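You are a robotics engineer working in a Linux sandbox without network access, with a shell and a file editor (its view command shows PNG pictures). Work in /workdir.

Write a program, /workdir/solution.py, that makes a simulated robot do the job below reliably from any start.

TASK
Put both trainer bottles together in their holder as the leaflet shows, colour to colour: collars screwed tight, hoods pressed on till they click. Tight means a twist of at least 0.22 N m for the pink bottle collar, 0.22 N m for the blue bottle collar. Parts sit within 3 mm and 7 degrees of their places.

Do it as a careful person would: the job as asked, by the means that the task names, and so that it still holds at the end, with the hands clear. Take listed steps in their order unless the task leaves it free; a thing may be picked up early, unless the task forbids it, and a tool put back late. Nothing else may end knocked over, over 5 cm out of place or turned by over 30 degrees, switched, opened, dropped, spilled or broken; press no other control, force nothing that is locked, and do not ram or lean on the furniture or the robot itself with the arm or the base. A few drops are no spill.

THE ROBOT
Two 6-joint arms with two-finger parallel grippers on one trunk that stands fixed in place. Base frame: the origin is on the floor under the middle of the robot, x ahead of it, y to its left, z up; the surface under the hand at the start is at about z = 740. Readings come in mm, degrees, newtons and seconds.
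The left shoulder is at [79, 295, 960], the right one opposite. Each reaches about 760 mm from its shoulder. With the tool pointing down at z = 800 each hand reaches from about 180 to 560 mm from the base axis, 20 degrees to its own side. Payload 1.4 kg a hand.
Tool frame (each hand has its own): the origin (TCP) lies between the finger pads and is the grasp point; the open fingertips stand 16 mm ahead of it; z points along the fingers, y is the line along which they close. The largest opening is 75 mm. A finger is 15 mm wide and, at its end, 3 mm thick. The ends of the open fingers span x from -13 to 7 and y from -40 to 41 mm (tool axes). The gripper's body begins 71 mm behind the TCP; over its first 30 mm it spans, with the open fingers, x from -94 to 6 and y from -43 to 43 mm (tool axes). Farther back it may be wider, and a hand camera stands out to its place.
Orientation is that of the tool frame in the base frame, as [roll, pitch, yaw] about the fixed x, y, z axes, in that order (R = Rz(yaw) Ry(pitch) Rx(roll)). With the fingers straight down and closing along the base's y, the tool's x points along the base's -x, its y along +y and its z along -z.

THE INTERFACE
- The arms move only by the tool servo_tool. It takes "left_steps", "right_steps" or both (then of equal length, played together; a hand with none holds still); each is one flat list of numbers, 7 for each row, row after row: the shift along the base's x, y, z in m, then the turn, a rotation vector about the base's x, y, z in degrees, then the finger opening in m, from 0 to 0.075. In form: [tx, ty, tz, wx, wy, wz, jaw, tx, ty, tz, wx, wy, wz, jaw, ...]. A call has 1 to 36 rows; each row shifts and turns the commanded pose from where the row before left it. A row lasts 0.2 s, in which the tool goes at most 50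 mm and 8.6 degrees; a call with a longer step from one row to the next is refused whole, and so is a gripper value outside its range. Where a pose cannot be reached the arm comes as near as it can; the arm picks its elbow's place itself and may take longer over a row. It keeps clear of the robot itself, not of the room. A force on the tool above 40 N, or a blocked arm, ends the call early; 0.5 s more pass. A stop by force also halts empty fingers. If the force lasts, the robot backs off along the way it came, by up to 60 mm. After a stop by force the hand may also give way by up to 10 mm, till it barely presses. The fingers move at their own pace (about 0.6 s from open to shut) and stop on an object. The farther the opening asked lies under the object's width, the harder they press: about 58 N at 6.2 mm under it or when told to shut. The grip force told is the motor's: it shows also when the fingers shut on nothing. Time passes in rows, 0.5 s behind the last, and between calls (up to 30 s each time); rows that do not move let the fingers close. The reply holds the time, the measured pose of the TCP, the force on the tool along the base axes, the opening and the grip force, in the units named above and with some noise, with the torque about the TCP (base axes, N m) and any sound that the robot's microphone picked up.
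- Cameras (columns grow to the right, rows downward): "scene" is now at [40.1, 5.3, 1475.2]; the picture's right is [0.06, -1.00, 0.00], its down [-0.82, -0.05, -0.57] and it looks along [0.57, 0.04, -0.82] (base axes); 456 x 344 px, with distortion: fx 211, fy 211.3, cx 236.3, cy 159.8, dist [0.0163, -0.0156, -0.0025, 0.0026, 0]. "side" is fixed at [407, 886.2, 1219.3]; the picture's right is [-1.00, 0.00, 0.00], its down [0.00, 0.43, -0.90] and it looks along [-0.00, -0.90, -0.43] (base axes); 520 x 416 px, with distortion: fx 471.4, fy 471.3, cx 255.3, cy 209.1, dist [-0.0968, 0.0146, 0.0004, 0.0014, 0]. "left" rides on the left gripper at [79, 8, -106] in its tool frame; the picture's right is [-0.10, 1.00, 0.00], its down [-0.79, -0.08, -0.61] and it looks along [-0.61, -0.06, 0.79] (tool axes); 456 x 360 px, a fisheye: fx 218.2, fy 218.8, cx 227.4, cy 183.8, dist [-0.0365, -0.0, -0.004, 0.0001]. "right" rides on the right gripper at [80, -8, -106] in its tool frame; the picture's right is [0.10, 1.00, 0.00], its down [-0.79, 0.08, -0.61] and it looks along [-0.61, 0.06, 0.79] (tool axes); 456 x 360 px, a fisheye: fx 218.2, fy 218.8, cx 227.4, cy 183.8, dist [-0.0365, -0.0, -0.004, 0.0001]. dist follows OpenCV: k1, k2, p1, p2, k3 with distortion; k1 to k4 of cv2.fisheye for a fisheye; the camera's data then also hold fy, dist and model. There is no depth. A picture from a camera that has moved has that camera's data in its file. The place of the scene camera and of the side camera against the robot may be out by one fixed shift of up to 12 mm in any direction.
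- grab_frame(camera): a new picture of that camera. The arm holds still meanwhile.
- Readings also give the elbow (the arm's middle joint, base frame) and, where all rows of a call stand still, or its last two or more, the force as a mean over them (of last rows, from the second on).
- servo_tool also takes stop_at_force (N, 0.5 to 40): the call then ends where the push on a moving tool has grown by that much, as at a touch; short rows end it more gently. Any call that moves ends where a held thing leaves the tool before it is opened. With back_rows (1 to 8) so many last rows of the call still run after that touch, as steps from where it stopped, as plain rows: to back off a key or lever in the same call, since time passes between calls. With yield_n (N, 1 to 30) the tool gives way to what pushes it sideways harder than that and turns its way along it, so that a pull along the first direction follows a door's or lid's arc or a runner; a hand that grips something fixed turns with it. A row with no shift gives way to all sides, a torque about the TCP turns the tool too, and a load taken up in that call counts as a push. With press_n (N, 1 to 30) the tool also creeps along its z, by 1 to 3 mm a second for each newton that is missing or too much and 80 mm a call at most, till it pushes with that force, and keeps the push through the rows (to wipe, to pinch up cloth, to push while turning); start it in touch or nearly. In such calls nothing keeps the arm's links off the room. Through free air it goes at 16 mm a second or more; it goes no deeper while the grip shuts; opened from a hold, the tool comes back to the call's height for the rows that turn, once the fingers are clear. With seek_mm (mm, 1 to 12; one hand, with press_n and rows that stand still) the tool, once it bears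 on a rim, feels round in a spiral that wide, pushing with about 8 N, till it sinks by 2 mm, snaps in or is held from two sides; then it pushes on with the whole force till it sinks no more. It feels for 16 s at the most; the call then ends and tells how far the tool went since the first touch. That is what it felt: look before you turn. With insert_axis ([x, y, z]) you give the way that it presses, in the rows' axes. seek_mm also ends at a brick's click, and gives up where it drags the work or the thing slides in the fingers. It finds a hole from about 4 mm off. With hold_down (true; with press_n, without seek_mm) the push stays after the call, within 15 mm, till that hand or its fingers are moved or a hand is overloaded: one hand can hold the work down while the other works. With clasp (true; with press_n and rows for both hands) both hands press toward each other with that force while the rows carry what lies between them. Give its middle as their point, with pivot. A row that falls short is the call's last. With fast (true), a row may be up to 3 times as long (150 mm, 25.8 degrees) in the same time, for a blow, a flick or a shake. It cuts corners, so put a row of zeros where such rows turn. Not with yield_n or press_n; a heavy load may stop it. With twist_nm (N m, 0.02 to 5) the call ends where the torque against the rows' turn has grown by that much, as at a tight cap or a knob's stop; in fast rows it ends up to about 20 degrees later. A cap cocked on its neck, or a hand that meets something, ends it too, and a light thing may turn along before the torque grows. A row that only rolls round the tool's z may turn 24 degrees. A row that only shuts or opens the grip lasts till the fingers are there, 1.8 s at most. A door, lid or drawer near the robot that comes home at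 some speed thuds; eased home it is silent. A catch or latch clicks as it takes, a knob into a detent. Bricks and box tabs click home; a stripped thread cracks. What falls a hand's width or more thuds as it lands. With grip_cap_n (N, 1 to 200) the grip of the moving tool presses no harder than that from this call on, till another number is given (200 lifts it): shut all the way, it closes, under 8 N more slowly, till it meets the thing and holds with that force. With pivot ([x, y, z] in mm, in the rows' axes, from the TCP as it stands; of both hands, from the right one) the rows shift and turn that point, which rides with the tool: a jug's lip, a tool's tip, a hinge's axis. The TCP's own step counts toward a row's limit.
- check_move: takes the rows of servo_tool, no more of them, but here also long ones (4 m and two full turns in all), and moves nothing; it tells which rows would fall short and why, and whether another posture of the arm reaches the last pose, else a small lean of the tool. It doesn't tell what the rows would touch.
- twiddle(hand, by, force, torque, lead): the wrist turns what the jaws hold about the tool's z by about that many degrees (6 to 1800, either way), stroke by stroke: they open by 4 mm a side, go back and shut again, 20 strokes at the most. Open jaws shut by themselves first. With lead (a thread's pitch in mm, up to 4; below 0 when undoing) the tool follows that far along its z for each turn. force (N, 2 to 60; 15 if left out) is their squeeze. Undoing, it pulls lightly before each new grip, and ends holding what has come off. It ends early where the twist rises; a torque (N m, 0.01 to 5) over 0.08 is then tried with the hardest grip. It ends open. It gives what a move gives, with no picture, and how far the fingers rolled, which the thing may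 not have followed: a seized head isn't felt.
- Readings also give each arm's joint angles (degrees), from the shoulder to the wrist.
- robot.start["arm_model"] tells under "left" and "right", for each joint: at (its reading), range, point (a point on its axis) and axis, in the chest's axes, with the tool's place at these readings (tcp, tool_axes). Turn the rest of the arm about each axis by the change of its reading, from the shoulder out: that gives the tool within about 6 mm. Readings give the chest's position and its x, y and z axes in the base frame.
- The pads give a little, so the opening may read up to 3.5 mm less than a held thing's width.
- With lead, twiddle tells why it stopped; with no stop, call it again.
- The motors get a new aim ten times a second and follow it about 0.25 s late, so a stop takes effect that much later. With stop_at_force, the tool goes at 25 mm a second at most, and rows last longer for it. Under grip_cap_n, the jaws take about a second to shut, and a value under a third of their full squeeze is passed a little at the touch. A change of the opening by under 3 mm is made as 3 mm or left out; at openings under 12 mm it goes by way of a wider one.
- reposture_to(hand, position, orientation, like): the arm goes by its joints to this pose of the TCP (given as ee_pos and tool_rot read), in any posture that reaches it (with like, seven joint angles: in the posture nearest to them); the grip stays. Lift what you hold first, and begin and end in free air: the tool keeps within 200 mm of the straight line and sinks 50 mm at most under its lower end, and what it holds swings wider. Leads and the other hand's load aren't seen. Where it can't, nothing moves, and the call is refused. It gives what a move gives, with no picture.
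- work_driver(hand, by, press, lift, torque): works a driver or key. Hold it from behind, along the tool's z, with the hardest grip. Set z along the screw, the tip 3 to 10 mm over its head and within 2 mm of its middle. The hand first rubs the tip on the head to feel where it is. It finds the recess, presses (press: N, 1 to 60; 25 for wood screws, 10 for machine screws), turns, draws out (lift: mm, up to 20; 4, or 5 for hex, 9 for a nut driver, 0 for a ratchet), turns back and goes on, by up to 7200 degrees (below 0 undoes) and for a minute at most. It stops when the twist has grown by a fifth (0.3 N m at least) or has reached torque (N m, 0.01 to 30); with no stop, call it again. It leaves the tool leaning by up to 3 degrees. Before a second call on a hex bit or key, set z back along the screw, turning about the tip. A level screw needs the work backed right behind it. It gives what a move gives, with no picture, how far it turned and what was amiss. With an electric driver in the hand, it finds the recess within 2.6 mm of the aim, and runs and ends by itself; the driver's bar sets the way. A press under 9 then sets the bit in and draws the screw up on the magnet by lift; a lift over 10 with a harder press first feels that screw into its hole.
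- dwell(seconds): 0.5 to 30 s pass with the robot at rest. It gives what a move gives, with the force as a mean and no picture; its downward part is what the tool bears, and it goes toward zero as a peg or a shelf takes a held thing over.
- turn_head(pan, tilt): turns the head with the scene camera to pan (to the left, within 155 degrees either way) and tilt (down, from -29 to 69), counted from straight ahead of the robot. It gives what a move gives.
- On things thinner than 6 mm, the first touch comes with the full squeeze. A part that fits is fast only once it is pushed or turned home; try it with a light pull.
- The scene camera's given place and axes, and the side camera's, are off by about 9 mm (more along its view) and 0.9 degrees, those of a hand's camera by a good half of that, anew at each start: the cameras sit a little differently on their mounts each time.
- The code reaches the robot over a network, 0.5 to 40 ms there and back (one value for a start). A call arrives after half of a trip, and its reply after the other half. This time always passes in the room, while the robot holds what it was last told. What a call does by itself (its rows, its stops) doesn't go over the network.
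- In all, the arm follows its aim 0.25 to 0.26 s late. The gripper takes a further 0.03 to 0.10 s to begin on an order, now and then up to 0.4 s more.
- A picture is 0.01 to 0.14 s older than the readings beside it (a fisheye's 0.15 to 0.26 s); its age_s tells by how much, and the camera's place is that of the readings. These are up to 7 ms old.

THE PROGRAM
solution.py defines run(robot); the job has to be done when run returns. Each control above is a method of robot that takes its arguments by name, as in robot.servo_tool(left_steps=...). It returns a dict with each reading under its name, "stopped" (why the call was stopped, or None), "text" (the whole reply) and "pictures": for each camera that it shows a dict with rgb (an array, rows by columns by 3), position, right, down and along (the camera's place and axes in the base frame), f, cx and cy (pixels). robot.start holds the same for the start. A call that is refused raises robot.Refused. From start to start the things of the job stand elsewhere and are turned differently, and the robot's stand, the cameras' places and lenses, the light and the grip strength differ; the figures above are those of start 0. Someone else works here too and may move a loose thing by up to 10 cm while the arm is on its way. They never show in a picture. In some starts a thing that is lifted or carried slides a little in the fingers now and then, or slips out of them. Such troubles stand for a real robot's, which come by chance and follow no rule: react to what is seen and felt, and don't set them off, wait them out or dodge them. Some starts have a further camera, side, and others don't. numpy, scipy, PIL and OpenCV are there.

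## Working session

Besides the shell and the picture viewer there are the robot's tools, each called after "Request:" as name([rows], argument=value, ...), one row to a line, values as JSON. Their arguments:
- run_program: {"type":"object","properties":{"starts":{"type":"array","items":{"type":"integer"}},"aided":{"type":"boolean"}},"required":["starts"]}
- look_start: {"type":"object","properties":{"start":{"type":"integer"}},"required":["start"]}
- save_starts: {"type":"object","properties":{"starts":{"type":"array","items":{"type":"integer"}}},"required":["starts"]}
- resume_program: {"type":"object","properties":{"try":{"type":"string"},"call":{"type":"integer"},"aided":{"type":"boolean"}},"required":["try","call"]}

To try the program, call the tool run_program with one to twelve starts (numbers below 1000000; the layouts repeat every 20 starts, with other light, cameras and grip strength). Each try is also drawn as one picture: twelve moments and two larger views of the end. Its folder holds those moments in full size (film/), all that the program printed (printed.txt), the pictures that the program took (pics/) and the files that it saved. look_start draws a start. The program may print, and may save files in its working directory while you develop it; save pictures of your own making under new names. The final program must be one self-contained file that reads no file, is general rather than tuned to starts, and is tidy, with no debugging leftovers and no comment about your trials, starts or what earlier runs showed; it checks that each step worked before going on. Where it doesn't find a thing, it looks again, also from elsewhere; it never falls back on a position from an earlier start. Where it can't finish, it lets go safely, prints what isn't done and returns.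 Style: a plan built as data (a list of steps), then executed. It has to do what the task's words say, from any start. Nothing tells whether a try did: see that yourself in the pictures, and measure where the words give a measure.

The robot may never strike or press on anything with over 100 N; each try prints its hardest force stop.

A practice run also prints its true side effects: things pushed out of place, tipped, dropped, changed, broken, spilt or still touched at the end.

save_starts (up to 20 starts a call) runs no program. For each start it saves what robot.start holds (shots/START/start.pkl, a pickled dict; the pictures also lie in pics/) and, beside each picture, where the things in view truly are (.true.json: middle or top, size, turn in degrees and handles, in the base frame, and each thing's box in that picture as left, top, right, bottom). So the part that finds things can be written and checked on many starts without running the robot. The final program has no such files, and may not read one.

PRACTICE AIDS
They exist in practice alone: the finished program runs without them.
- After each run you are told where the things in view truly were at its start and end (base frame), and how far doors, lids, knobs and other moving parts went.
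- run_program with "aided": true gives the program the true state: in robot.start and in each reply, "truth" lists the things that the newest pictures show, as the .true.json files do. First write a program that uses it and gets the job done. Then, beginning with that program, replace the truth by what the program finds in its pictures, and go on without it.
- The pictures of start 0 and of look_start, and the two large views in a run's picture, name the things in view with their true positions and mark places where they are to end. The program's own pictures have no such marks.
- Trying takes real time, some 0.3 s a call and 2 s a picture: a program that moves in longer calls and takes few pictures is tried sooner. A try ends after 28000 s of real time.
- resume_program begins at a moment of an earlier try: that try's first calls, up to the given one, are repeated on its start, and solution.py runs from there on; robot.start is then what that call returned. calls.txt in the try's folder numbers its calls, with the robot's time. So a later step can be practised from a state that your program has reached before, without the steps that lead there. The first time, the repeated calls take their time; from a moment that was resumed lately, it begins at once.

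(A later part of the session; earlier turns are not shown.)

Request:
run_program(starts=[60,61,62,63,64,65,66,67,68,69,70,71], aided=true)

```text
start 60: the program ran to its end; ended at 221 s after 200 calls; force stops 0; side effects: none; picture: runs/013_start60/film.png
truly, at the start (base frame, mm): twin bottle holder middle [481.0, 69.0, 754.0], turned -82.0 degrees; pink trainer bottle middle [599.0, 171.0, 796.0], turned 59.0 degrees; pink handle ring middle [561.0, 400.0, 777.0], turned -89.0 degrees; vent straw middle [480.0, 441.0, 793.0], turned -89.0 degrees; wide teat middle [500.0, 325.0, 764.0], turned -89.0 degrees; blue trainer bottle middle [556.0, -162.0, 800.0], turned -85.0 degrees; blue handle ring middle [553.0, -283.0, 777.0], turned -85.0 degrees; vent straw middle [477.0, -332.0, 793.0], turned -85.0 degrees; wide teat middle [484.0, -215.0, 764.0], turned -85.0 degrees; pink bottle collar middle [441.0, 274.0, 756.0], turned -89.0 degrees; pink teat hood middle [437.0, 377.0, 766.0], turned -89.0 degrees; blue bottle collar middle [421.0, -170.0, 756.0], turned -85.0 degrees; blue teat hood middle [427.0, -273.0, 766.0], turned -85.0 degrees; white bottle tray middle [507.0, 353.0, 773.0], turned -89.0 degrees; cream bottle tray middle [495.0, -243.0, 773.0], turned -85.0 degrees
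truly, at the end (base frame, mm): twin bottle holder middle [481.0, 69.0, 754.0], turned -82.0 degrees; pink trainer bottle middle [472.0, 134.0, 804.0], turned 52.0 degrees; pink handle ring middle [562.0, 400.0, 777.0], turned -87.0 degrees; vent straw middle [480.0, 441.0, 793.0], turned -89.0 degrees; wide teat middle [500.0, 325.0, 764.0], turned -89.0 degrees; blue trainer bottle middle [490.0, 4.0, 804.0], turned -66.0 degrees; blue handle ring middle [553.0, -283.0, 777.0], turned -85.0 degrees; vent straw middle [477.0, -332.0, 793.0], turned -85.0 degrees; wide teat middle [484.0, -215.0, 764.0], turned -85.0 degrees; pink bottle collar middle [441.0, 274.0, 756.0], turned -89.0 degrees; pink teat hood middle [437.0, 377.0, 766.0], turned -89.0 degrees; blue bottle collar middle [421.0, -170.0, 756.0], turned -85.0 degrees; blue teat hood middle [427.0, -273.0, 766.0], turned -85.0 degrees; white bottle tray middle [507.0, 353.0, 773.0], turned -89.0 degrees; cream bottle tray middle [495.0, -243.0, 773.0], turned -85.0 degrees
fit pink ring: the left hand does not get to the pink ring
fit pink ring: the left hand does not get to the pink ring
fit pink ring: the left hand does not get to the pink ring
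fit pink ring: the left hand does not get to the pink ring
fit pink ring: the left hand does not get to the pink ring
left 20 t 220.6 calls 200

start 61: the program ran to its end; ended at 231 s after 224 calls; force stops 0; side effects: none; picture: runs/013_start61/film.png
truly, at the start (base frame, mm): twin bottle holder middle [436.0, 78.0, 754.0], turned -42.0 degrees; pink trainer bottle middle [501.0, 273.0, 800.0], turned -92.0 degrees; pink handle ring middle [492.0, 394.0, 777.0], turned -92.0 degrees; vent straw middle [413.0, 439.0, 793.0], turned -92.0 degrees; wide teat middle [427.0, 322.0, 764.0], turned -92.0 degrees; blue trainer bottle middle [511.0, -137.0, 800.0], turned 65.0 degrees; blue handle ring middle [488.0, -270.0, 777.0], turned -94.0 degrees; vent straw middle [406.0, -308.0, 793.0], turned -94.0 degrees; wide teat middle [431.0, -193.0, 764.0], turned -94.0 degrees; pink bottle collar middle [365.0, 274.0, 756.0], turned -92.0 degrees; pink teat hood middle [366.0, 377.0, 766.0], turned -92.0 degrees; blue bottle collar middle [374.0, -139.0, 756.0], turned -94.0 degrees; blue teat hood middle [365.0, -242.0, 766.0], turned -94.0 degrees; white bottle tray middle [436.0, 350.0, 773.0], turned -92.0 degrees; cream bottle tray middle [437.0, -222.0, 773.0], turned -94.0 degrees
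truly, at the end (base frame, mm): twin bottle holder middle [436.0, 78.0, 754.0], turned -42.0 degrees; pink trainer bottle middle [388.0, 122.0, 804.0], turned -121.0 degrees; pink handle ring middle [492.0, 393.0, 777.0], turned -90.0 degrees; vent straw middle [413.0, 439.0, 793.0], turned -92.0 degrees; wide teat middle [427.0, 322.0, 764.0], turned -92.0 degrees; blue trainer bottle middle [485.0, 34.0, 804.0], turned 85.0 degrees; blue handle ring middle [488.0, -270.0, 777.0], turned -94.0 degrees; vent straw middle [406.0, -308.0, 793.0], turned -94.0 degrees; wide teat middle [431.0, -193.0, 764.0], turned -94.0 degrees; pink bottle collar middle [365.0, 274.0, 756.0], turned -92.0 degrees; pink teat hood middle [366.0, 377.0, 766.0], turned -92.0 degrees; blue bottle collar middle [374.0, -139.0, 756.0], turned -94.0 degrees; blue teat hood middle [365.0, -242.0, 766.0], turned -94.0 degrees; white bottle tray middle [436.0, 350.0, 773.0], turned -92.0 degrees; cream bottle tray middle [437.0, -222.0, 773.0], turned -94.0 degrees; dome cover middle [475.0, -405.0, 580.0], turned -90.0 degrees
fit pink ring: the left hand does not get to the pink ring
fit pink ring: the left hand does not get to the pink ring
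fit pink ring: the left hand does not get to the pink ring
fit pink ring: the left hand does not get to the pink ring
fit pink ring: the left hand does not get to the pink ring
left 20 t 230.6 calls 224

start 62: the program ran to its end; ended at 1309 s after 1198 calls; force stops 0; side effects: none; picture: runs/013_start62/film.png
truly, at the start (base frame, mm): twin bottle holder middle [534.0, 7.0, 754.0], turned 102.0 degrees; pink trainer bottle middle [644.0, 238.0, 796.0], turned -167.0 degrees; pink handle ring middle [545.0, 335.0, 777.0], turned -90.0 degrees; vent straw middle [465.0, 378.0, 793.0], turned -90.0 degrees; wide teat middle [482.0, 262.0, 764.0], turned -90.0 degrees; blue trainer bottle middle [566.0, -202.0, 800.0], turned -93.0 degrees; blue handle ring middle [547.0, -321.0, 777.0], turned -93.0 degrees; vent straw middle [465.0, -360.0, 793.0], turned -93.0 degrees; wide teat middle [488.0, -245.0, 764.0], turned -93.0 degrees; pink bottle collar middle [422.0, 212.0, 756.0], turned -90.0 degrees; pink teat hood middle [420.0, 315.0, 766.0], turned -90.0 degrees; blue bottle collar middle [431.0, -192.0, 756.0], turned -93.0 degrees; blue teat hood middle [423.0, -294.0, 766.0], turned -93.0 degrees; white bottle tray middle [490.0, 290.0, 773.0], turned -90.0 degrees; cream bottle tray middle [494.0, -273.0, 773.0], turned -93.0 degrees
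truly, at the end (base frame, mm): twin bottle holder middle [536.0, 7.0, 754.0], turned 102.0 degrees; pink trainer bottle middle [545.0, -60.0, 807.0], turned 92.0 degrees; pink handle ring middle [544.0, -61.0, 815.0], turned -74.0 degrees; vent straw middle [543.0, -62.0, 826.0], turned 166.0 degrees; wide teat middle [537.0, -66.0, 883.0], turned -178.0 degrees; blue trainer bottle middle [522.0, 70.0, 804.0], turned -70.0 degrees; blue handle ring middle [523.0, 69.0, 812.0], turned -75.0 degrees; vent straw middle [523.0, 70.0, 824.0], turned -52.0 degrees; wide teat middle [523.0, 70.0, 881.0], turned -67.0 degrees; pink bottle collar middle [540.0, -64.0, 860.0], turned -179.0 degrees; pink teat hood middle [521.0, -77.0, 889.0], turned -104.0 degrees; blue bottle collar middle [522.0, 70.0, 857.0], turned -107.0 degrees; blue teat hood middle [423.0, -295.0, 766.0], turned -93.0 degrees; white bottle tray middle [489.0, 291.0, 773.0], turned -89.0 degrees; cream bottle tray middle [494.0, -273.0, 773.0], turned -93.0 degrees
screw_down pink collar: the handles of the pink ring don't show
click pink hood: the pink hood has not clicked
click pink hood: the pink hood has not clicked
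click pink hood: the pink hood has not clicked
click pink hood: the pink hood has not clicked
fit pink hood: the pink hood has not been found
fit pink collar: the pink collar has not been found
fit pink teat: the pink teat has not been found
fit pink straw: the pink straw has not been found
fit pink straw: the pink straw has not been found
fit pink straw: the pink straw has not been found
fit pink straw: the pink straw has not been found
fit pink straw: the pink straw has not been found
left 11 t 1309.3 calls 1198

start 63: the program ran to its end; ended at 366 s after 337 calls; force stops 0; side effects: none; picture: runs/013_start63/film.png
truly, at the start (base frame, mm): twin bottle holder middle [414.0, 59.0, 754.0], turned -30.0 degrees; pink trainer bottle middle [509.0, 237.0, 800.0], turned -88.0 degrees; pink handle ring middle [491.0, 356.0, 777.0], turned -88.0 degrees; vent straw middle [409.0, 396.0, 793.0], turned -88.0 degrees; wide teat middle [431.0, 281.0, 764.0], turned -88.0 degrees; blue trainer bottle middle [575.0, -99.0, 796.0], turned 50.0 degrees; blue handle ring middle [520.0, -327.0, 777.0], turned -91.0 degrees; vent straw middle [440.0, -369.0, 793.0], turned -91.0 degrees; wide teat middle [458.0, -253.0, 764.0], turned -91.0 degrees; pink bottle collar middle [373.0, 228.0, 756.0], turned -88.0 degrees; pink teat hood middle [367.0, 331.0, 766.0], turned -88.0 degrees; blue bottle collar middle [399.0, -203.0, 756.0], turned -91.0 degrees; blue teat hood middle [395.0, -306.0, 766.0], turned -91.0 degrees; white bottle tray middle [438.0, 309.0, 773.0], turned -88.0 degrees; cream bottle tray middle [466.0, -281.0, 773.0], turned -91.0 degrees; trainer bottle leaflet middle [727.0, -1.0, 873.0], turned -90.0 degrees
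truly, at the end (base frame, mm): twin bottle holder middle [414.0, 59.0, 754.0], turned -30.0 degrees; pink trainer bottle middle [357.0, 91.0, 804.0], turned -119.0 degrees; pink handle ring middle [357.0, 91.0, 812.0], turned 149.0 degrees; vent straw middle [409.0, 396.0, 793.0], turned -88.0 degrees; wide teat middle [431.0, 281.0, 764.0], turned -88.0 degrees; blue trainer bottle middle [470.0, 27.0, 804.0], turned 68.0 degrees; blue handle ring middle [521.0, -327.0, 777.0], turned -91.0 degrees; vent straw middle [440.0, -369.0, 793.0], turned -91.0 degrees; wide teat middle [458.0, -253.0, 764.0], turned -91.0 degrees; pink bottle collar middle [373.0, 228.0, 756.0], turned -88.0 degrees; pink teat hood middle [367.0, 331.0, 766.0], turned -88.0 degrees; blue bottle collar middle [399.0, -203.0, 756.0], turned -91.0 degrees; blue teat hood middle [395.0, -306.0, 766.0], turned -91.0 degrees; white bottle tray middle [438.0, 309.0, 773.0], turned -88.0 degrees; cream bottle tray middle [466.0, -281.0, 773.0], turned -91.0 degrees
fit pink ring: the left hand does not get to the pink ring
fit pink ring: the left hand does not get to the pink ring
fit pink ring: the left hand does not get to the pink ring
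fit pink ring: the left hand does not get to the pink ring
fit blue ring: the right hand does not get to the blue ring
fit blue ring: the right hand does not get to the blue ring
fit blue ring: the right hand does not get to the blue ring
fit blue ring: the right hand does not get to the blue ring
fit blue ring: the right hand does not get to the blue ring
left 19 t 365.9 calls 337

start 64: the program ran to its end; ended at 130 s after 127 calls; force stops 0; side effects: none; picture: runs/013_start64/film.png
truly, at the start (base frame, mm): twin bottle holder middle [300.0, 43.0, 754.0], turned 2.0 degrees; pink trainer bottle middle [414.0, 301.0, 800.0], turned -83.0 degrees; pink handle ring middle [387.0, 419.0, 777.0], turned -83.0 degrees; vent straw middle [303.0, 452.0, 793.0], turned -83.0 degrees; wide teat middle [333.0, 339.0, 764.0], turned -83.0 degrees; blue trainer bottle middle [418.0, -167.0, 800.0], turned -89.0 degrees; blue handle ring middle [407.0, -287.0, 777.0], turned -89.0 degrees; vent straw middle [328.0, -331.0, 793.0], turned -89.0 degrees; wide teat middle [342.0, -215.0, 764.0], turned -89.0 degrees; pink bottle collar middle [280.0, 282.0, 756.0], turned -83.0 degrees; pink teat hood middle [265.0, 384.0, 766.0], turned -83.0 degrees; blue bottle collar middle [282.0, -166.0, 756.0], turned -89.0 degrees; blue teat hood middle [282.0, -269.0, 766.0], turned -89.0 degrees; cream bottle tray middle [351.0, -243.0, 773.0], turned -89.0 degrees; white bottle tray middle [338.0, 368.0, 773.0], turned -83.0 degrees; trainer bottle leaflet middle [611.0, 55.0, 873.0], turned -84.0 degrees
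truly, at the end (base frame, mm): twin bottle holder middle [300.0, 43.0, 754.0], turned 2.0 degrees; pink trainer bottle middle [236.0, 41.0, 804.0], turned -94.0 degrees; pink handle ring middle [235.0, 41.0, 812.0], turned -178.0 degrees; vent straw middle [303.0, 452.0, 793.0], turned -83.0 degrees; wide teat middle [333.0, 339.0, 764.0], turned -83.0 degrees; blue trainer bottle middle [366.0, 45.0, 804.0], turned -64.0 degrees; blue handle ring middle [407.0, -287.0, 777.0], turned -89.0 degrees; vent straw middle [328.0, -331.0, 793.0], turned -89.0 degrees; wide teat middle [342.0, -215.0, 764.0], turned -89.0 degrees; pink bottle collar middle [280.0, 282.0, 756.0], turned -83.0 degrees; pink teat hood middle [265.0, 384.0, 766.0], turned -83.0 degrees; blue bottle collar middle [282.0, -166.0, 756.0], turned -89.0 degrees; blue teat hood middle [282.0, -269.0, 766.0], turned -89.0 degrees; white bottle tray middle [338.0, 368.0, 773.0], turned -83.0 degrees; cream bottle tray middle [351.0, -243.0, 773.0], turned -89.0 degrees
fit blue ring: the right arm did not get through: None
fit blue ring: the right arm did not get through: None
fit blue ring: the right arm did not get through: None
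fit blue ring: the right arm did not get through: None
fit blue ring: the right arm did not get through: None
~~~~~~~~~^^^^^^^^^^^^^^^^^^^^^^^^^^
  File "solution.py", line 1444, in travel
    self.follow(hand, way)
    ~~~~~~~~~~~^^^^^^^^^^^
  File "solution.py", line 1449, in follow
    raise Stuck(f"the {hand} arm did not get through: {stopped}")
<run_path>.Stuck: the right arm did not get through: None

left 19 t 130.0 calls 127

start 65: the program ran to its end; ended at 172 s after 170 calls; force stops 0; side effects: pink handles is still touched; picture: runs/013_start65/film.png
truly, at the start (base frame, mm): twin bottle holder middle [485.0, -96.0, 754.0], turned -64.0 degrees; pink trainer bottle middle [557.0, 105.0, 800.0], turned -91.0 degrees; pink handle ring middle [547.0, 225.0, 777.0], turned -91.0 degrees; vent straw middle [468.0, 270.0, 793.0], turned -91.0 degrees; wide teat middle [482.0, 154.0, 764.0], turned -91.0 degrees; blue trainer bottle middle [558.0, -295.0, 800.0], turned -90.0 degrees; blue handle ring middle [545.0, -415.0, 777.0], turned -90.0 degrees; vent straw middle [465.0, -458.0, 793.0], turned -90.0 degrees; wide teat middle [482.0, -342.0, 764.0], turned -90.0 degrees; pink bottle collar middle [421.0, 105.0, 756.0], turned -91.0 degrees; pink teat hood middle [422.0, 208.0, 766.0], turned -91.0 degrees; blue bottle collar middle [422.0, -292.0, 756.0], turned -90.0 degrees; blue teat hood middle [420.0, -395.0, 766.0], turned -90.0 degrees; cream bottle tray middle [490.0, -370.0, 773.0], turned -90.0 degrees; white bottle tray middle [491.0, 182.0, 773.0], turned -91.0 degrees
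truly, at the end (base frame, mm): twin bottle holder middle [485.0, -96.0, 754.0], turned -64.0 degrees; pink trainer bottle middle [456.0, -37.0, 804.0], turned -115.0 degrees; pink handle ring middle [418.0, 131.0, 1027.0], turned -63.0 degrees; vent straw middle [491.0, 277.0, 793.0], turned -88.0 degrees; wide teat middle [506.0, 162.0, 764.0], turned -89.0 degrees; blue trainer bottle middle [514.0, -155.0, 804.0], turned -72.0 degrees; blue handle ring middle [545.0, -415.0, 777.0], turned -90.0 degrees; vent straw middle [465.0, -458.0, 793.0], turned -90.0 degrees; wide teat middle [482.0, -342.0, 764.0], turned -90.0 degrees; pink bottle collar middle [442.0, 110.0, 756.0], turned -89.0 degrees; pink teat hood middle [442.0, 214.0, 766.0], turned -88.0 degrees; blue bottle collar middle [422.0, -292.0, 756.0], turned -90.0 degrees; blue teat hood middle [420.0, -395.0, 766.0], turned -90.0 degrees; cream bottle tray middle [490.0, -370.0, 773.0], turned -90.0 degrees; white bottle tray middle [519.0, 190.0, 773.0], turned -88.0 degrees
fit pink ring: out of the left arm's reach
fit pink ring: out of the left arm's reach
fit pink ring: out of the left arm's reach
fit pink ring: out of the left arm's reach
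fit pink ring: out of the left arm's reach
, in put_back
    self.travel(hand, self.postures(hand, above @ part.place.inverse()))
                      ~~~~~~~~~~~~~^^^^^^^^^^^^^^^^^^^^^^^^^^^^^^^^^^^^
  File "solution.py", line 1422, in postures
    raise Stuck(f"out of the {hand} arm's reach")
<run_path>.Stuck: out of the left arm's reach

left 20 t 171.7 calls 170

start 66: the program ran to its end; ended at 212 s after 175 calls; force stops 0; side effects: none; picture: runs/013_start66/film.png
truly, at the start (base frame, mm): twin bottle holder middle [431.0, 52.0, 754.0], turned -174.0 degrees; pink trainer bottle middle [502.0, 166.0, 796.0], turned -120.0 degrees; pink handle ring middle [507.0, 360.0, 777.0], turned -96.0 degrees; vent straw middle [432.0, 411.0, 793.0], turned -96.0 degrees; wide teat middle [437.0, 294.0, 764.0], turned -96.0 degrees; blue trainer bottle middle [570.0, -49.0, 796.0], turned 9.0 degrees; blue handle ring middle [511.0, -276.0, 777.0], turned -83.0 degrees; vent straw middle [437.0, -328.0, 793.0], turned -83.0 degrees; wide teat middle [440.0, -211.0, 764.0], turned -83.0 degrees; pink bottle collar middle [373.0, 250.0, 756.0], turned -96.0 degrees; pink teat hood middle [381.0, 352.0, 766.0], turned -96.0 degrees; blue bottle collar middle [374.0, -169.0, 756.0], turned -83.0 degrees; blue teat hood middle [385.0, -271.0, 766.0], turned -83.0 degrees; cream bottle tray middle [451.0, -238.0, 773.0], turned -83.0 degrees; white bottle tray middle [448.0, 321.0, 773.0], turned -96.0 degrees; trainer bottle leaflet middle [718.0, 103.0, 873.0], turned -90.0 degrees
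truly, at the end (base frame, mm): twin bottle holder middle [431.0, 52.0, 754.0], turned -174.0 degrees; pink trainer bottle middle [495.0, 59.0, 804.0], turned -132.0 degrees; pink handle ring middle [515.0, 355.0, 759.0], turned -110.0 degrees; vent straw middle [431.0, 407.0, 793.0], turned -97.0 degrees; wide teat middle [435.0, 289.0, 764.0], turned -96.0 degrees; blue trainer bottle middle [366.0, 45.0, 804.0], turned 32.0 degrees; blue handle ring middle [511.0, -276.0, 777.0], turned -83.0 degrees; vent straw middle [437.0, -328.0, 793.0], turned -83.0 degrees; wide teat middle [440.0, -211.0, 764.0], turned -83.0 degrees; pink bottle collar middle [370.0, 246.0, 756.0], turned -96.0 degrees; pink teat hood middle [379.0, 348.0, 766.0], turned -97.0 degrees; blue bottle collar middle [374.0, -169.0, 756.0], turned -83.0 degrees; blue teat hood middle [385.0, -271.0, 766.0], turned -83.0 degrees; white bottle tray middle [446.0, 316.0, 773.0], turned -96.0 degrees; cream bottle tray middle [451.0, -238.0, 773.0], turned -83.0 degrees
fit pink ring: the pink ring has left the hand
fit pink ring: the pink ring has not been found
fit pink ring: the pink ring has not been found
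fit pink ring: the pink ring has not been found
fit pink ring: the pink ring has not been found
left 20 t 211.8 calls 175

start 67: the program ran to its end; ended at 93 s after 89 calls; force stops 0; side effects: none; picture: runs/013_start67/film.png
truly, at the start (base frame, mm): twin bottle holder middle [320.0, 26.0, 754.0], turned 151.0 degrees; pink trainer bottle middle [513.0, 332.0, 796.0], turned 28.0 degrees; pink handle ring middle [395.0, 385.0, 777.0], turned -90.0 degrees; vent straw middle [315.0, 428.0, 793.0], turned -90.0 degrees; wide teat middle [332.0, 312.0, 764.0], turned -90.0 degrees; blue trainer bottle middle [418.0, -175.0, 800.0], turned -176.0 degrees; blue handle ring middle [403.0, -281.0, 777.0], turned -84.0 degrees; vent straw middle [328.0, -332.0, 793.0], turned -84.0 degrees; wide teat middle [333.0, -215.0, 764.0], turned -84.0 degrees; pink bottle collar middle [272.0, 262.0, 756.0], turned -90.0 degrees; pink teat hood middle [270.0, 365.0, 766.0], turned -90.0 degrees; blue bottle collar middle [269.0, -171.0, 756.0], turned -84.0 degrees; blue teat hood middle [277.0, -274.0, 766.0], turned -84.0 degrees; cream bottle tray middle [344.0, -242.0, 773.0], turned -84.0 degrees; white bottle tray middle [340.0, 340.0, 773.0], turned -90.0 degrees; trainer bottle leaflet middle [611.0, 38.0, 873.0], turned -98.0 degrees
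truly, at the end (base frame, mm): twin bottle holder middle [320.0, 26.0, 754.0], turned 151.0 degrees; pink trainer bottle middle [377.0, -6.0, 804.0], turned -16.0 degrees; pink handle ring middle [395.0, 385.0, 777.0], turned -90.0 degrees; vent straw middle [315.0, 428.0, 793.0], turned -90.0 degrees; wide teat middle [332.0, 312.0, 764.0], turned -90.0 degrees; blue trainer bottle middle [264.0, 57.0, 804.0], turned -119.0 degrees; blue handle ring middle [403.0, -281.0, 777.0], turned -84.0 degrees; vent straw middle [328.0, -332.0, 793.0], turned -84.0 degrees; wide teat middle [333.0, -215.0, 764.0], turned -84.0 degrees; pink bottle collar middle [272.0, 262.0, 756.0], turned -90.0 degrees; pink teat hood middle [270.0, 365.0, 766.0], turned -90.0 degrees; blue bottle collar middle [269.0, -171.0, 756.0], turned -84.0 degrees; blue teat hood middle [277.0, -274.0, 766.0], turned -84.0 degrees; white bottle tray middle [340.0, 340.0, 773.0], turned -90.0 degrees; cream bottle tray middle [344.0, -242.0, 773.0], turned -84.0 degrees; trainer bottle leaflet middle [611.0, 38.0, 873.0], turned -98.0 degrees
fit pink ring: the left arm did not get through: None
fit pink ring: the left arm did not get through: None
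fit pink ring: the left arm did not get through: None
fit pink ring: the left arm did not get through: None
fit pink ring: the left arm did not get through: None
~~~~~~~~~~^^^^^^^^^^^^^^^^^^^^^^^^^^
  File "solution.py", line 1444, in travel
    self.follow(hand, way)
    ~~~~~~~~~~~^^^^^^^^^^^
  File "solution.py", line 1449, in follow
    raise Stuck(f"the {hand} arm did not get through: {stopped}")
<run_path>.Stuck: the left arm did not get through: None

left 20 t 93.2 calls 89

start 68: the program ran to its end; ended at 213 s after 211 calls; force stops 0; side effects: blue handles is still touched; picture: runs/013_start68/film.png
truly, at the start (base frame, mm): twin bottle holder middle [449.0, -36.0, 754.0], turned 158.0 degrees; pink trainer bottle middle [499.0, 177.0, 800.0], turned -103.0 degrees; pink handle ring middle [512.0, 297.0, 777.0], turned -103.0 degrees; vent straw middle [444.0, 356.0, 793.0], turned -103.0 degrees; wide teat middle [435.0, 239.0, 764.0], turned -103.0 degrees; blue trainer bottle middle [516.0, -228.0, 800.0], turned -91.0 degrees; blue handle ring middle [501.0, -348.0, 777.0], turned -91.0 degrees; vent straw middle [421.0, -391.0, 793.0], turned -91.0 degrees; wide teat middle [439.0, -275.0, 764.0], turned -91.0 degrees; pink bottle collar middle [366.0, 203.0, 756.0], turned -103.0 degrees; pink teat hood middle [386.0, 304.0, 766.0], turned -103.0 degrees; blue bottle collar middle [380.0, -224.0, 756.0], turned -91.0 degrees; blue teat hood middle [377.0, -327.0, 766.0], turned -91.0 degrees; white bottle tray middle [449.0, 265.0, 773.0], turned -103.0 degrees; cream bottle tray middle [447.0, -303.0, 773.0], turned -91.0 degrees
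truly, at the end (base frame, mm): twin bottle holder middle [449.0, -36.0, 754.0], turned 158.0 degrees; pink trainer bottle middle [509.0, -60.0, 804.0], turned -123.0 degrees; pink handle ring middle [509.0, -60.0, 812.0], turned 158.0 degrees; vent straw middle [444.0, 356.0, 793.0], turned -103.0 degrees; wide teat middle [435.0, 239.0, 764.0], turned -103.0 degrees; blue trainer bottle middle [388.0, -11.0, 804.0], turned -60.0 degrees; blue handle ring middle [415.0, -125.0, 1027.0], turned -41.0 degrees; vent straw middle [421.0, -390.0, 793.0], turned -90.0 degrees; wide teat middle [439.0, -274.0, 764.0], turned -90.0 degrees; pink bottle collar middle [366.0, 203.0, 756.0], turned -103.0 degrees; pink teat hood middle [386.0, 304.0, 766.0], turned -103.0 degrees; blue bottle collar middle [380.0, -223.0, 756.0], turned -90.0 degrees; blue teat hood middle [377.0, -326.0, 766.0], turned -90.0 degrees; white bottle tray middle [449.0, 265.0, 773.0], turned -103.0 degrees; cream bottle tray middle [447.0, -302.0, 773.0], turned -90.0 degrees; trainer bottle leaflet middle [720.0, -19.0, 873.0], turned -85.0 degrees
fit blue ring: the right hand does not get to the blue ring
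fit blue ring: out of the right arm's reach
fit blue ring: out of the right arm's reach
fit blue ring: out of the right arm's reach
fit blue ring: out of the right arm's reach
 in put_back
    self.travel(hand, self.postures(hand, above @ part.place.inverse()))
                      ~~~~~~~~~~~~~^^^^^^^^^^^^^^^^^^^^^^^^^^^^^^^^^^^^
  File "solution.py", line 1422, in postures
    raise Stuck(f"out of the {hand} arm's reach")
<run_path>.Stuck: out of the right arm's reach

left 19 t 212.8 calls 211

start 69: the program ran to its end; ended at 457 s after 476 calls; force stops 0; side effects: none; picture: runs/013_start69/film.png
truly, at the start (base frame, mm): twin bottle holder middle [488.0, 124.0, 754.0], turned 38.0 degrees; pink trainer bottle middle [568.0, 323.0, 800.0], turned -88.0 degrees; pink handle ring middle [550.0, 442.0, 777.0], turned -88.0 degrees; vent straw middle [469.0, 482.0, 793.0], turned -88.0 degrees; wide teat middle [490.0, 367.0, 764.0], turned -88.0 degrees; blue trainer bottle middle [557.0, -121.0, 800.0], turned -90.0 degrees; blue handle ring middle [545.0, -241.0, 777.0], turned -90.0 degrees; vent straw middle [465.0, -285.0, 793.0], turned -90.0 degrees; wide teat middle [481.0, -168.0, 764.0], turned -90.0 degrees; pink bottle collar middle [433.0, 314.0, 756.0], turned -88.0 degrees; pink teat hood middle [426.0, 417.0, 766.0], turned -88.0 degrees; blue bottle collar middle [421.0, -119.0, 756.0], turned -90.0 degrees; blue teat hood middle [420.0, -222.0, 766.0], turned -90.0 degrees; cream bottle tray middle [490.0, -196.0, 773.0], turned -90.0 degrees; white bottle tray middle [497.0, 395.0, 773.0], turned -88.0 degrees
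truly, at the end (base frame, mm): twin bottle holder middle [488.0, 124.0, 754.0], turned 38.0 degrees; pink trainer bottle middle [437.0, 85.0, 804.0], turned -121.0 degrees; pink handle ring middle [437.0, 84.0, 812.0], turned -142.0 degrees; vent straw middle [437.0, 85.0, 824.0], turned -146.0 degrees; wide teat middle [491.0, 366.0, 764.0], turned -88.0 degrees; blue trainer bottle middle [540.0, 165.0, 804.0], turned -40.0 degrees; blue handle ring middle [540.0, 165.0, 812.0], turned 39.0 degrees; vent straw middle [612.0, -286.0, 755.0], turned -90.0 degrees; wide teat middle [481.0, -168.0, 764.0], turned -90.0 degrees; pink bottle collar middle [433.0, 314.0, 756.0], turned -88.0 degrees; pink teat hood middle [427.0, 417.0, 766.0], turned -88.0 degrees; blue bottle collar middle [421.0, -119.0, 756.0], turned -90.0 degrees; blue teat hood middle [419.0, -222.0, 766.0], turned -90.0 degrees; white bottle tray middle [498.0, 395.0, 773.0], turned -88.0 degrees; cream bottle tray middle [489.0, -196.0, 773.0], turned -90.0 degrees
fit pink ring: the left hand does not get to the pink ring
fit pink ring: the left hand does not get to the pink ring
fit blue ring: the blue ring does not go on
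fit blue straw: the blue straw has left the hand
fit blue straw: no way to the seat of the blue straw with this grip
fit blue straw: the blue straw has not been found
fit blue straw: the blue straw has not been found
fit blue straw: the blue straw has not been found
left 17 t 457.0 calls 476

start 70: the program ran to its end; ended at 220 s after 194 calls; force stops 0; side effects: none; picture: runs/013_start70/film.png
truly, at the start (base frame, mm): twin bottle holder middle [394.0, 49.0, 754.0], turned -94.0 degrees; pink trainer bottle middle [452.0, 265.0, 800.0], turned -97.0 degrees; pink handle ring middle [453.0, 386.0, 777.0], turned -97.0 degrees; vent straw middle [379.0, 437.0, 793.0], turned -97.0 degrees; wide teat middle [382.0, 320.0, 764.0], turned -97.0 degrees; blue trainer bottle middle [504.0, -40.0, 796.0], turned 10.0 degrees; blue handle ring middle [446.0, -275.0, 777.0], turned -91.0 degrees; vent straw middle [365.0, -316.0, 793.0], turned -91.0 degrees; wide teat middle [384.0, -201.0, 764.0], turned -91.0 degrees; pink bottle collar middle [317.0, 277.0, 756.0], turned -97.0 degrees; pink teat hood middle [327.0, 380.0, 766.0], turned -97.0 degrees; blue bottle collar middle [325.0, -150.0, 756.0], turned -91.0 degrees; blue teat hood middle [321.0, -253.0, 766.0], turned -91.0 degrees; cream bottle tray middle [392.0, -229.0, 773.0], turned -91.0 degrees; white bottle tray middle [394.0, 347.0, 773.0], turned -97.0 degrees; trainer bottle leaflet middle [678.0, 25.0, 873.0], turned -85.0 degrees
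truly, at the end (base frame, mm): twin bottle holder middle [394.0, 49.0, 754.0], turned -94.0 degrees; pink trainer bottle middle [398.0, 114.0, 804.0], turned -121.0 degrees; pink handle ring middle [453.0, 385.0, 777.0], turned -96.0 degrees; vent straw middle [379.0, 437.0, 793.0], turned -97.0 degrees; wide teat middle [382.0, 320.0, 764.0], turned -97.0 degrees; blue trainer bottle middle [390.0, -16.0, 804.0], turned 29.0 degrees; blue handle ring middle [446.0, -275.0, 777.0], turned -91.0 degrees; vent straw middle [365.0, -316.0, 793.0], turned -91.0 degrees; wide teat middle [384.0, -201.0, 764.0], turned -91.0 degrees; pink bottle collar middle [317.0, 277.0, 756.0], turned -97.0 degrees; pink teat hood middle [327.0, 380.0, 766.0], turned -97.0 degrees; blue bottle collar middle [325.0, -150.0, 756.0], turned -91.0 degrees; blue teat hood middle [321.0, -253.0, 766.0], turned -91.0 degrees; white bottle tray middle [394.0, 347.0, 773.0], turned -97.0 degrees; cream bottle tray middle [392.0, -229.0, 773.0], turned -91.0 degrees; tap lever middle [388.0, -405.0, 608.0], turned -90.0 degrees
fit pink ring: the left hand does not get to the pink ring
fit pink ring: the left hand does not get to the pink ring
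fit pink ring: the left hand does not get to the pink ring
fit pink ring: the left hand does not get to the pink ring
fit pink ring: the left hand does not get to the pink ring
left 20 t 219.9 calls 194

start 71: the program ran to its end; ended at 47 s after 40 calls; force stops 0; side effects: none; picture: runs/013_start71/film.png
truly, at the start (base frame, mm): twin bottle holder middle [387.0, -67.0, 754.0], turned 42.0 degrees; pink trainer bottle middle [517.0, 113.0, 796.0], turned 165.0 degrees; pink handle ring middle [454.0, 305.0, 777.0], turned -89.0 degrees; vent straw middle [373.0, 346.0, 793.0], turned -89.0 degrees; wide teat middle [393.0, 231.0, 764.0], turned -89.0 degrees; blue trainer bottle middle [529.0, -233.0, 796.0], turned 167.0 degrees; blue handle ring middle [445.0, -365.0, 777.0], turned -90.0 degrees; vent straw middle [365.0, -408.0, 793.0], turned -90.0 degrees; wide teat middle [382.0, -292.0, 764.0], turned -90.0 degrees; pink bottle collar middle [334.0, 179.0, 756.0], turned -89.0 degrees; pink teat hood middle [330.0, 282.0, 766.0], turned -89.0 degrees; blue bottle collar middle [322.0, -242.0, 756.0], turned -90.0 degrees; blue teat hood middle [320.0, -345.0, 766.0], turned -90.0 degrees; cream bottle tray middle [390.0, -320.0, 773.0], turned -90.0 degrees; white bottle tray middle [400.0, 259.0, 773.0], turned -89.0 degrees; trainer bottle leaflet middle [681.0, -28.0, 873.0], turned -89.0 degrees
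truly, at the end (base frame, mm): twin bottle holder middle [387.0, -67.0, 754.0], turned 42.0 degrees; pink trainer bottle middle [538.0, 18.0, 767.0], turned -143.0 degrees; pink handle ring middle [454.0, 305.0, 777.0], turned -89.0 degrees; vent straw middle [373.0, 346.0, 793.0], turned -89.0 degrees; wide teat middle [393.0, 231.0, 764.0], turned -89.0 degrees; blue trainer bottle middle [529.0, -233.0, 796.0], turned 167.0 degrees; blue handle ring middle [445.0, -365.0, 777.0], turned -90.0 degrees; vent straw middle [365.0, -408.0, 793.0], turned -90.0 degrees; wide teat middle [382.0, -292.0, 764.0], turned -90.0 degrees; pink bottle collar middle [334.0, 179.0, 756.0], turned -89.0 degrees; pink teat hood middle [330.0, 282.0, 766.0], turned -89.0 degrees; blue bottle collar middle [322.0, -242.0, 756.0], turned -90.0 degrees; blue teat hood middle [320.0, -345.0, 766.0], turned -90.0 degrees; trainer bottle leaflet middle [681.0, -28.0, 873.0], turned -89.0 degrees; white bottle tray middle [400.0, 259.0, 773.0], turned -89.0 degrees; cream bottle tray middle [390.0, -320.0, 773.0], turned -90.0 degrees
fit pink bottle: the right arm did not get through: None
fit pink bottle: the right arm did not get through: None
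fit pink bottle: the right arm did not get through: None
fit pink bottle: the right arm did not get through: None
fit pink bottle: the right arm did not get through: None
ose(self.reading, hand), forward(hand, self.postures(hand, goal))[0]
                                                                ~~~~~~~~~~~~~^^^^^^^^^^^^
  File "solution.py", line 1422, in postures
    raise Stuck(f"out of the {hand} arm's reach")
<run_path>.Stuck: out of the left arm's reach

left 22 t 46.8 calls 40
```

```bash
cd /workdir && cat t_calls.py && cut -c1-260 runs/013_start60/out.txt | sed -n 1,110p
```

```text
import sys; sys.path.insert(0,'/workdir/dev')
from tools import *
import glob
def calls(d):
    f=open(glob.glob(f'/workdir/runs/*{d}*/calls.pkl')[0],'rb')
    while True:
        try: yield pickle.load(f)
        except Exception: return
if __name__=='__main__':
  d,a,b=sys.argv[1],int(sys.argv[2]),int(sys.argv[3])
  for n,name,kw,e in calls(d):
    if a<=n<=b and name=='servo_tool':
        for h in SIDE:
            if h+'_steps' in kw:
                R=np.reshape(kw[h+'_steps'],(-1,7)); P=read_pose(e,h)
                print(n,h[0],len(R),'d',R[:,:3].sum(0)*1000,R[:,3:6].sum(0),'jaw',round(R[-1,6]*1000),{k:v for k,v in kw.items() if 'steps' not in k},'->',P.p,f'head {heading(P):.0f} tilt {np.degrees(np.arctan2(P.R[:,2]@rz(np.radians(heading(P)))[:,0],-P.R[2,2])):.0f}','q',np.degrees(read_joints(e,h)).round(),'F',e[h+'_contact_force'],'T',e[h+'_wrist_torque'],'w',e[h+'_gripper_width'],e[h+'_grip_force'],e['stopped'] or '')
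#### state survey call 18 t=16.3
      pink well [466.8 133.4 740.5] lean 1.0 yaw 11 true [472.  133.4 754. ] [740.0, 768.0] -82.0 0
      pink bottle [593.4 169.7 740.7] lean 0.5 yaw -6 true [599. 171. 796.] [740.0, 852.0] 59.0 0
      pink ring [557.8 399.5 802.2] lean 0.4 yaw 91 true [561. 400. 777.] [746.0, 809.0] -89.0 0
      pink straw [476.9 441.  744.2] lean 0.2 yaw 1 true [480. 441. 793.] [744.0, 842.0] -89.0 0
      pink teat [495.8 325.1 744. ] lean 1.7 yaw 0 true [500. 325. 764.] [744.0, 784.0] -89.0 0
      pink collar [436.1 274.  744.7] lean 0.4 yaw -3 true [441. 274. 756.] [744.0, 769.0] -89.0 0
      pink hood [432.2 377.4 743.8] lean 0.3 yaw -13 true [437. 377. 766.] [744.0, 788.0] -89.0 0
      blue well [483.8   4.3 740.5] lean 0.9 yaw 12 true [490.    4.6 754. ] [740.0, 768.0] -82.0 0
      blue bottle [ 551.3 -161.4  743.8] lean 1.1 yaw 8 true [ 556. -162.  800.] [744.0, 856.0] -85.0 0
      blue ring [ 545.6 -284.4  803.3] lean 0.6 yaw 94 true [ 553. -283.  777.] [746.0, 809.0] -85.0 0
      blue straw [ 469.1 -333.7  743.6] lean 0.2 yaw 15 true [ 477. -332.  793.] [744.0, 842.0] -85.0 0
      blue teat [ 477.2 -216.4  744.1] lean 1.3 yaw -1 true [ 484. -215.  764.] [744.0, 784.0] -85.0 0
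      blue collar [ 413.1 -170.9  744.5] lean 0.3 yaw 0 true [ 421. -170.  756.] [744.0, 769.0] -85.0 0
      blue hood [ 418.9 -274.   743.4] lean 0.9 yaw -13 true [ 427. -273.  766.] [744.0, 788.0] -85.0 0
===== fit pink bottle call 18 t=16.3 cpu=5
  look 20 l pwe10 pbo9 bwe9 bbo4 
  look 22 l pwe9 pbo9 bwe10 bbo3 
  look 24 l pwe10 pbo9 bwe9 bbo3 
   fingers left 0 20 n26 z 822.9 lag [ 0.1  0.9 -0.4] [-0.2 -0.1  0.1] F [0.7, -0.8, 2.2] T [0.03, 0.02, 0.04] w 51.5 g 16.3
  look 28 l pwe10 pbo9 bwe9 bbo4  | held bottle 0.94 in [36.6 -0.6 74.7] lean 0.2 off [127.3  37.8  54.7] true [126.   37.6] z[802.0, 914.0] t0
  look 30 r pwe8 pte8 pco8 bwe10  | held bottle -1.00 in [36.6 -0.6 74.7] lean 0.2 off [127.1  37.4  54.7] true [127.   37.6] z[803.0, 915.0] t0
  look 32 l pwe9 pbo9 pri10 pte10 pco10 bwe9 bbo8 bte10 bco10  | held bottle 0.95 in [36.6 -0.6 75.2] lean 0.9 off [-0.7  3.3 36.3] true [-1.   4.6] z[785.0, 897.0] t1
  look 33 l pwe9 pbo10 pri10 pte10 pco10 bwe9 bbo4 bte9 bco10  | held bottle 0.96 in [36.6 -0.6 75.3] lean 0.9 off [-0.7  3.3 36.3] true [-1.   4.6] z[785.0, 897.0] t1
  look 35 l pwe10 pbo10 pri10 pte10 pco10 bwe9 bbo4 bte10 bco10  | held bottle 0.96 in [36.6 -0.6 75.3] lean 0.3 off [-0.7  0.3 32.7] true [-1.   1.6] z[781.0, 894.0] t0
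  look 36 r pwe9 pbo9 pco8 bwe9  | held bottle 0.91 in [36.7 -0.6 75.2] lean 0.3 off [-1.   0.4 32.9] true [-1.   1.6] z[781.0, 894.0] t0
  look 38 l pwe10 pbo10 pri10 pte10 pco10 bwe9 bbo5 bte10 bco10  | held bottle 0.96 in [36.7 -0.6 75.3] lean 0.1 off [-0.3 -0.4 25. ] true [-1.   0.6] z[773.0, 886.0] t0
  look 39 r pwe7 pbo9 pco7 bwe10  | held bottle 0.89 in [36.7 -0.6 75.2] lean 0.1 off [-0.5 -0.3 25.3] true [-1.   0.6] z[773.0, 886.0] t0
  look 41 l pwe10 pbo10 pri10 pte10 pco10 bwe9 bbo8 bte10 bco9  | held bottle 0.96 in [35.1 -0.7 76.2] lean 0.9 off [ 1.8 -1.4  1. ] true [-1.   0.6] z[750.0, 862.0] t0
  look 42 r pwe8 pbo9 pco8 bwe9  | held bottle 0.95 in [35.8 -0.6 75.7] lean 0.8 off [ 0.8 -0.9  1.2] true [-1.   0.6] z[750.0, 862.0] t0
   fingers left 70 None n43 z 834.1 lag [ 0.1  0.1 -0. ] [ 0.  -0.   0.2] F [-0.5, 0.0, 0.4] T [0.01, 0.03, -0.02] w 69.4 g 0.1
  look 45 l pwe9 pbo8 pri10 pte10 pco10 bwe9 bbo5 bte8 bco10 
  look 46 r pwe7 pbo9 pco7 bwe10 
     T  we [472.  133.4 754. ] y-82 t0 bo [472. 134. 804.] y52 t0
#### state fit_pink_bottle call 46 t=48.2
===== fit blue bottle call 46 t=48.2 cpu=7
  look 48 r pwe7 pbo9 bwe9 bbo8 bri10 bte10 
  look 50 r pwe9 pbo9 bwe9 bbo8 bri10 bte10 
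  look 52 r pwe8 bwe9 bbo8 bri10 bte8 
   fingers right 0 20 n54 z 829.0 lag [ 0.5  0.6 -1.1] [ 0.1 -0.1  0.2] F [1.2, -0.1, 0.5] T [0.0, 0.03, 0.01] w 51.5 g 16.2
  look 56 r pwe9 pbo9 bwe10 bbo9 bri10 bte10  | held bottle 0.89 in [25.5  0.8 81.4] lean 1.2 off [  69.4 -167.3   59. ] true [  68.  -166.6] z[808.0, 920.0] t0
  look 58 l pwe10 pbo6 bwe8 bbo6 bte9 bco10  | held bottle 0.59 in [25.5  0.7 81.3] lean 1.3 off [  69.1 -168.1   59.3] true [  68.  -166.6] z[808.0, 920.0] t0
  look 60 r pwe8 pbo9 pte6 pco7 bwe9 bbo8  | held bottle 0.83 in [26.9  0.7 81.2] lean 0.7 off [-0.6  1.5 40.9] true [-1.   2.4] z[788.0, 902.0] t1
  look 61 r pwe7 pbo9 pte5 pco7 bwe10 bbo8  | held bottle 0.84 in [27.   0.7 81.3] lean 0.8 off [-0.6  1.6 40.8] true [-1.   2.4] z[788.0, 902.0] t1
  look 63 r pwe9 pbo9 pte4 pco8 bwe9 bbo9  | held bottle 0.86 in [27.   0.7 81.3] lean 0.8 off [-2.3 -1.9 28.1] true [-3.  -0.6] z[776.0, 889.0] t1
  look 64 l pwe9 pbo7 bwe8 bbo6 bte10 bco10  | held bottle 0.64 in [27.   0.7 81.3] lean 0.8 off [-2.4 -1.9 28. ] true [-3.  -0.6] z[776.0, 889.0] t1
  look 66 r pwe8 pbo9 pte2 pco7 bwe9 bbo9  | held bottle 0.85 in [27.   0.7 81.3] lean 0.1 off [-0.3 -1.7 23.5] true [-1.  -1.6] z[772.0, 884.0] t0
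  look 67 l pwe10 pbo9 bwe8 bbo8 bte10 bco10  | held bottle 0.84 in [27.   0.6 81.3] lean 0.1 off [-0.3 -1.8 23.6] true [-1.  -1.6] z[772.0, 884.0] t0
  look 69 r pwe8 pbo9 pte2 pco7 bwe9 bbo9  | held bottle 0.86 in [27.   0.6 81.3] lean 0.6 off [ 2.2  1.  26.2] true [1.  0.4] z[775.0, 888.0] t1
  look 70 l pwe10 pbo9 bwe8 bbo9 bte10 bco10  | held bottle 0.89 in [27.   0.6 81.3] lean 0.5 off [ 2.1  0.8 26.4] true [1.  0.4] z[775.0, 888.0] t1
  look 72 r pwe8 pbo9 pte1 pco7 bwe9 bbo9  | held bottle 0.87 in [27.   0.6 81.3] lean 0.3 off [-0.5 -1.3 22.8] true [-1.  -0.6] z[771.0, 884.0] t0
  look 73 l pwe9 pbo9 bwe8 bbo6 bte10 bco10  | held bottle 0.58 in [27.1  0.6 81.3] lean 0.4 off [-0.6 -1.3 22.8] true [-1.  -0.6] z[771.0, 884.0] t0
  look 75 r pwe9 pbo9 pte2 pco6 bwe9 bbo9  | held bottle 0.86 in [27.   0.6 81.3] lean 0.2 off [ 1.5  0.1 24.8] true [1.  0.4] z[774.0, 886.0] t0
  look 76 l pwe9 pbo9 bwe8 bbo9 bte10 bco10  | held bottle 0.93 in [27.1  0.6 81.2] lean 0.2 off [ 1.4 -0.1 25. ] true [1.  0.4] z[774.0, 886.0] t0
  look 78 l pwe10 pbo9 bwe9 bbo5 bte10 bco9  | held bottle 0.55 in [27.   0.6 80.8] lean 0.5 off [-0.2 -1.4  4.3] true [-0.  -0.6] z[753.0, 865.0] t0
  look 79 r pwe8 pbo9 pco6 bwe9 bbo8  | held bottle 0.80 in [26.6  0.6 81.1] lean 0.2 off [ 0.6 -0.8  4.4] true [-0.  -0.6] z[753.0, 865.0] t0
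   fingers right 70 None n80 z 837.8 lag [-0.1  0.8 -1.1] [0.4 0.1 0. ] F [-0.7, -1.0, 1.0] T [-0.03, 0.03, 0.0] w 70.3 g 0.0
  look 82 l pwe10 pbo9 bwe10 bbo8 bte10 bco10 
  look 83 r pwe9 pbo8 pte9 pco7 bwe8 bbo8 
     T  we [490.    4.6 754. ] y-82 t0 bo [490.   4. 804.] y-66 t0
#### state fit_blue_bottle call 83 t=77.2
===== fit pink ring call 83 t=77.2 cpu=10
  look 85 l pri10 pst10 pte10 
  look 87 l pri10 pst10 pte8 
   STOP 88 stopped in row 5 (left hand): the force on the tool changed by as much as was asked; the commanded pose now lies on the row's line, as far along as the tool got
   TEXT 88 ["stopped in row 5 (left hand): the force on the tool changed by as much as was asked; the commanded pose now lies on the row's line, as far along as the tool got"]
  look 89 l pri10 pst10 pte9 
  FAIL fit pink ring the left hand does not get to the pink ring
#### state fail_fit_pink_ring_89 call 89 t=85.5
  RECOVER 89
      pink well [467.8 133.1 741.6] lean 0.3 yaw 15 true [472.  133.4 754. ] [740.0, 768.0] -82.0 0
      pink bottle [467.4 133.  748.7] lean 0.1 yaw -13 true [472. 134. 804.] [748.0, 860.0] 52.0 0
      pink ring [559.7 398.6 801.8] lean 0.3 yaw 91 true [562. 400. 777.] [746.0, 809.0] -88.0 0
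      pink straw [477.7 440.  743.9] lean 0.7 yaw 0 true [480. 441. 793.] [744.0, 842.0] -89.0 0
      pink teat [497.1 324.  743.9] lean 2.1 yaw 0 true [500. 325. 764.] [744.0, 784.0] -89.0 0
      pink collar [437.4 273.1 744.7] lean 0.6 yaw -2 true [441. 274. 756.] [744.0, 769.0] -89.0 0
      pink hood [433.7 376.6 743.3] lean 0.4 yaw -14 true [437. 377. 766.] [744.0, 788.0] -89.0 0
      blue well [484.9   3.8 741.4] lean 0.3 yaw 11 true [490.    4.6 754. ] [740.0, 768.0] -82.0 0
      blue bottle [485.4   2.9 748.3] lean 0.3 yaw 26 true [490.   4. 804.] [748.0, 860.0] -66.0 0
      blue ring [ 546.5 -285.   802.9] lean 0.7 yaw 94 true [ 553. -283.  777.] [746.0, 809.0] -85.0 0
      blue straw [ 470.2 -334.1  743.2] lean 0.0 yaw 15 true [ 477. -332.  793.] [744.0, 842.0] -85.0 0
      blue teat [ 478.  -217.   744.1] lean 1.7 yaw -1 true [ 484. -215.  764.] [744.0, 784.0] -85.0 0
      blue collar [ 414.  -171.6  744.9] lean 0.5 yaw 0 true [ 421. -170.  756.] [744.0, 769.0] -85.0 0
      blue hood [ 419.7 -274.5  743. ] lean 0.7 yaw -12 true [ 427. -273.  766.] [744.0, 788.0] -85.0 0
===== fit pink ring call 110 t=108.8 cpu=12
  look 112 l pri10 pst10 pte9 pco10 
  look 114 l pri10 pst10 pte9 
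   STOP 115 stopped in row 5 (left hand): the force on the tool changed by as much as was asked; the commanded pose now lies on the row's line, as far along as the tool got
   TEXT 115 ["stopped in row 5 (left hand): the force on the tool changed by as much as was asked; the commanded pose now lies on the row's line, as far along as the tool got"]
  look 116 l pri10 pst10 pte9 
  FAIL fit pink ring the left hand does not get to the pink ring
#### state fail_fit_pink_ring_116 call 116 t=118.2
  RECOVER 116
      pink well [468.3 132.9 741.7] lean 0.2 yaw 16 true [472.  133.4 754. ] [740.0, 768.0] -82.0 0
      pink bottle [467.5 132.8 748.7] lean 0.0 yaw -13 true [472. 134. 804.] [748.0, 860.0] 52.0 0
      pink ring [559.8 398.4 801.9] lean 0.3 yaw 91 true [562. 400. 777.] [746.0, 809.0] -88.0 0
      pink straw [477.2 439.7 743.4] lean 0.9 yaw -1 true [480. 441. 793.] [744.0, 842.0] -89.0 0
      pink teat [497.1 323.8 744.2] lean 2.4 yaw 0 true [500. 325. 764.] [744.0, 784.0] -89.0 0
      pink collar [437.6 272.9 744.8] lean 0.2 yaw -2 true [441. 274. 756.] [744.0, 769.0] -89.0 0
      pink hood [433.4 376.3 743.3] lean 0.7 yaw -16 true [437. 377. 766.] [744.0, 788.0] -89.0 0
      blue well [485.4   3.3 741.5] lean 0.5 yaw 11 true [490.    4.6 754. ] [740.0, 768.0] -82.0 0
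      blue bottle [485.3   2.9 748.3] lean 0.2 yaw 26 true [490.   4. 804.] [748.0, 860.0] -66.0 0
      blue ring [ 546.5 -285.5  802.8] lean 0.7 yaw 94 true [ 553. -283.  777.] [746.0, 809.0] -85.0 0
      blue straw [ 469.9 -334.1  742.9] lean 0.3 yaw 15 true [ 477. -332.  793.] [744.0, 842.0] -85.0 0
      blue teat [ 478.2 -217.1  744. ] lean 3.0 yaw 0 true [ 484. -215.  764.] [744.0, 784.0] -85.0 0
      blue collar [ 414.4 -171.6  745.3] lean 0.5 yaw 0 true [ 421. -170.  756.] [744.0, 769.0] -85.0 0
      blue hood [ 419.9 -273.9  743.1] lean 0.5 yaw -9 true [ 427. -273.  766.] [744.0, 788.0] -85.0 0
===== fit pink ring call 137 t=139.2 cpu=15
  look 139 l pri10 pst10 pte10 pco10 
  look 141 l pri10 pst10 pte8 
```

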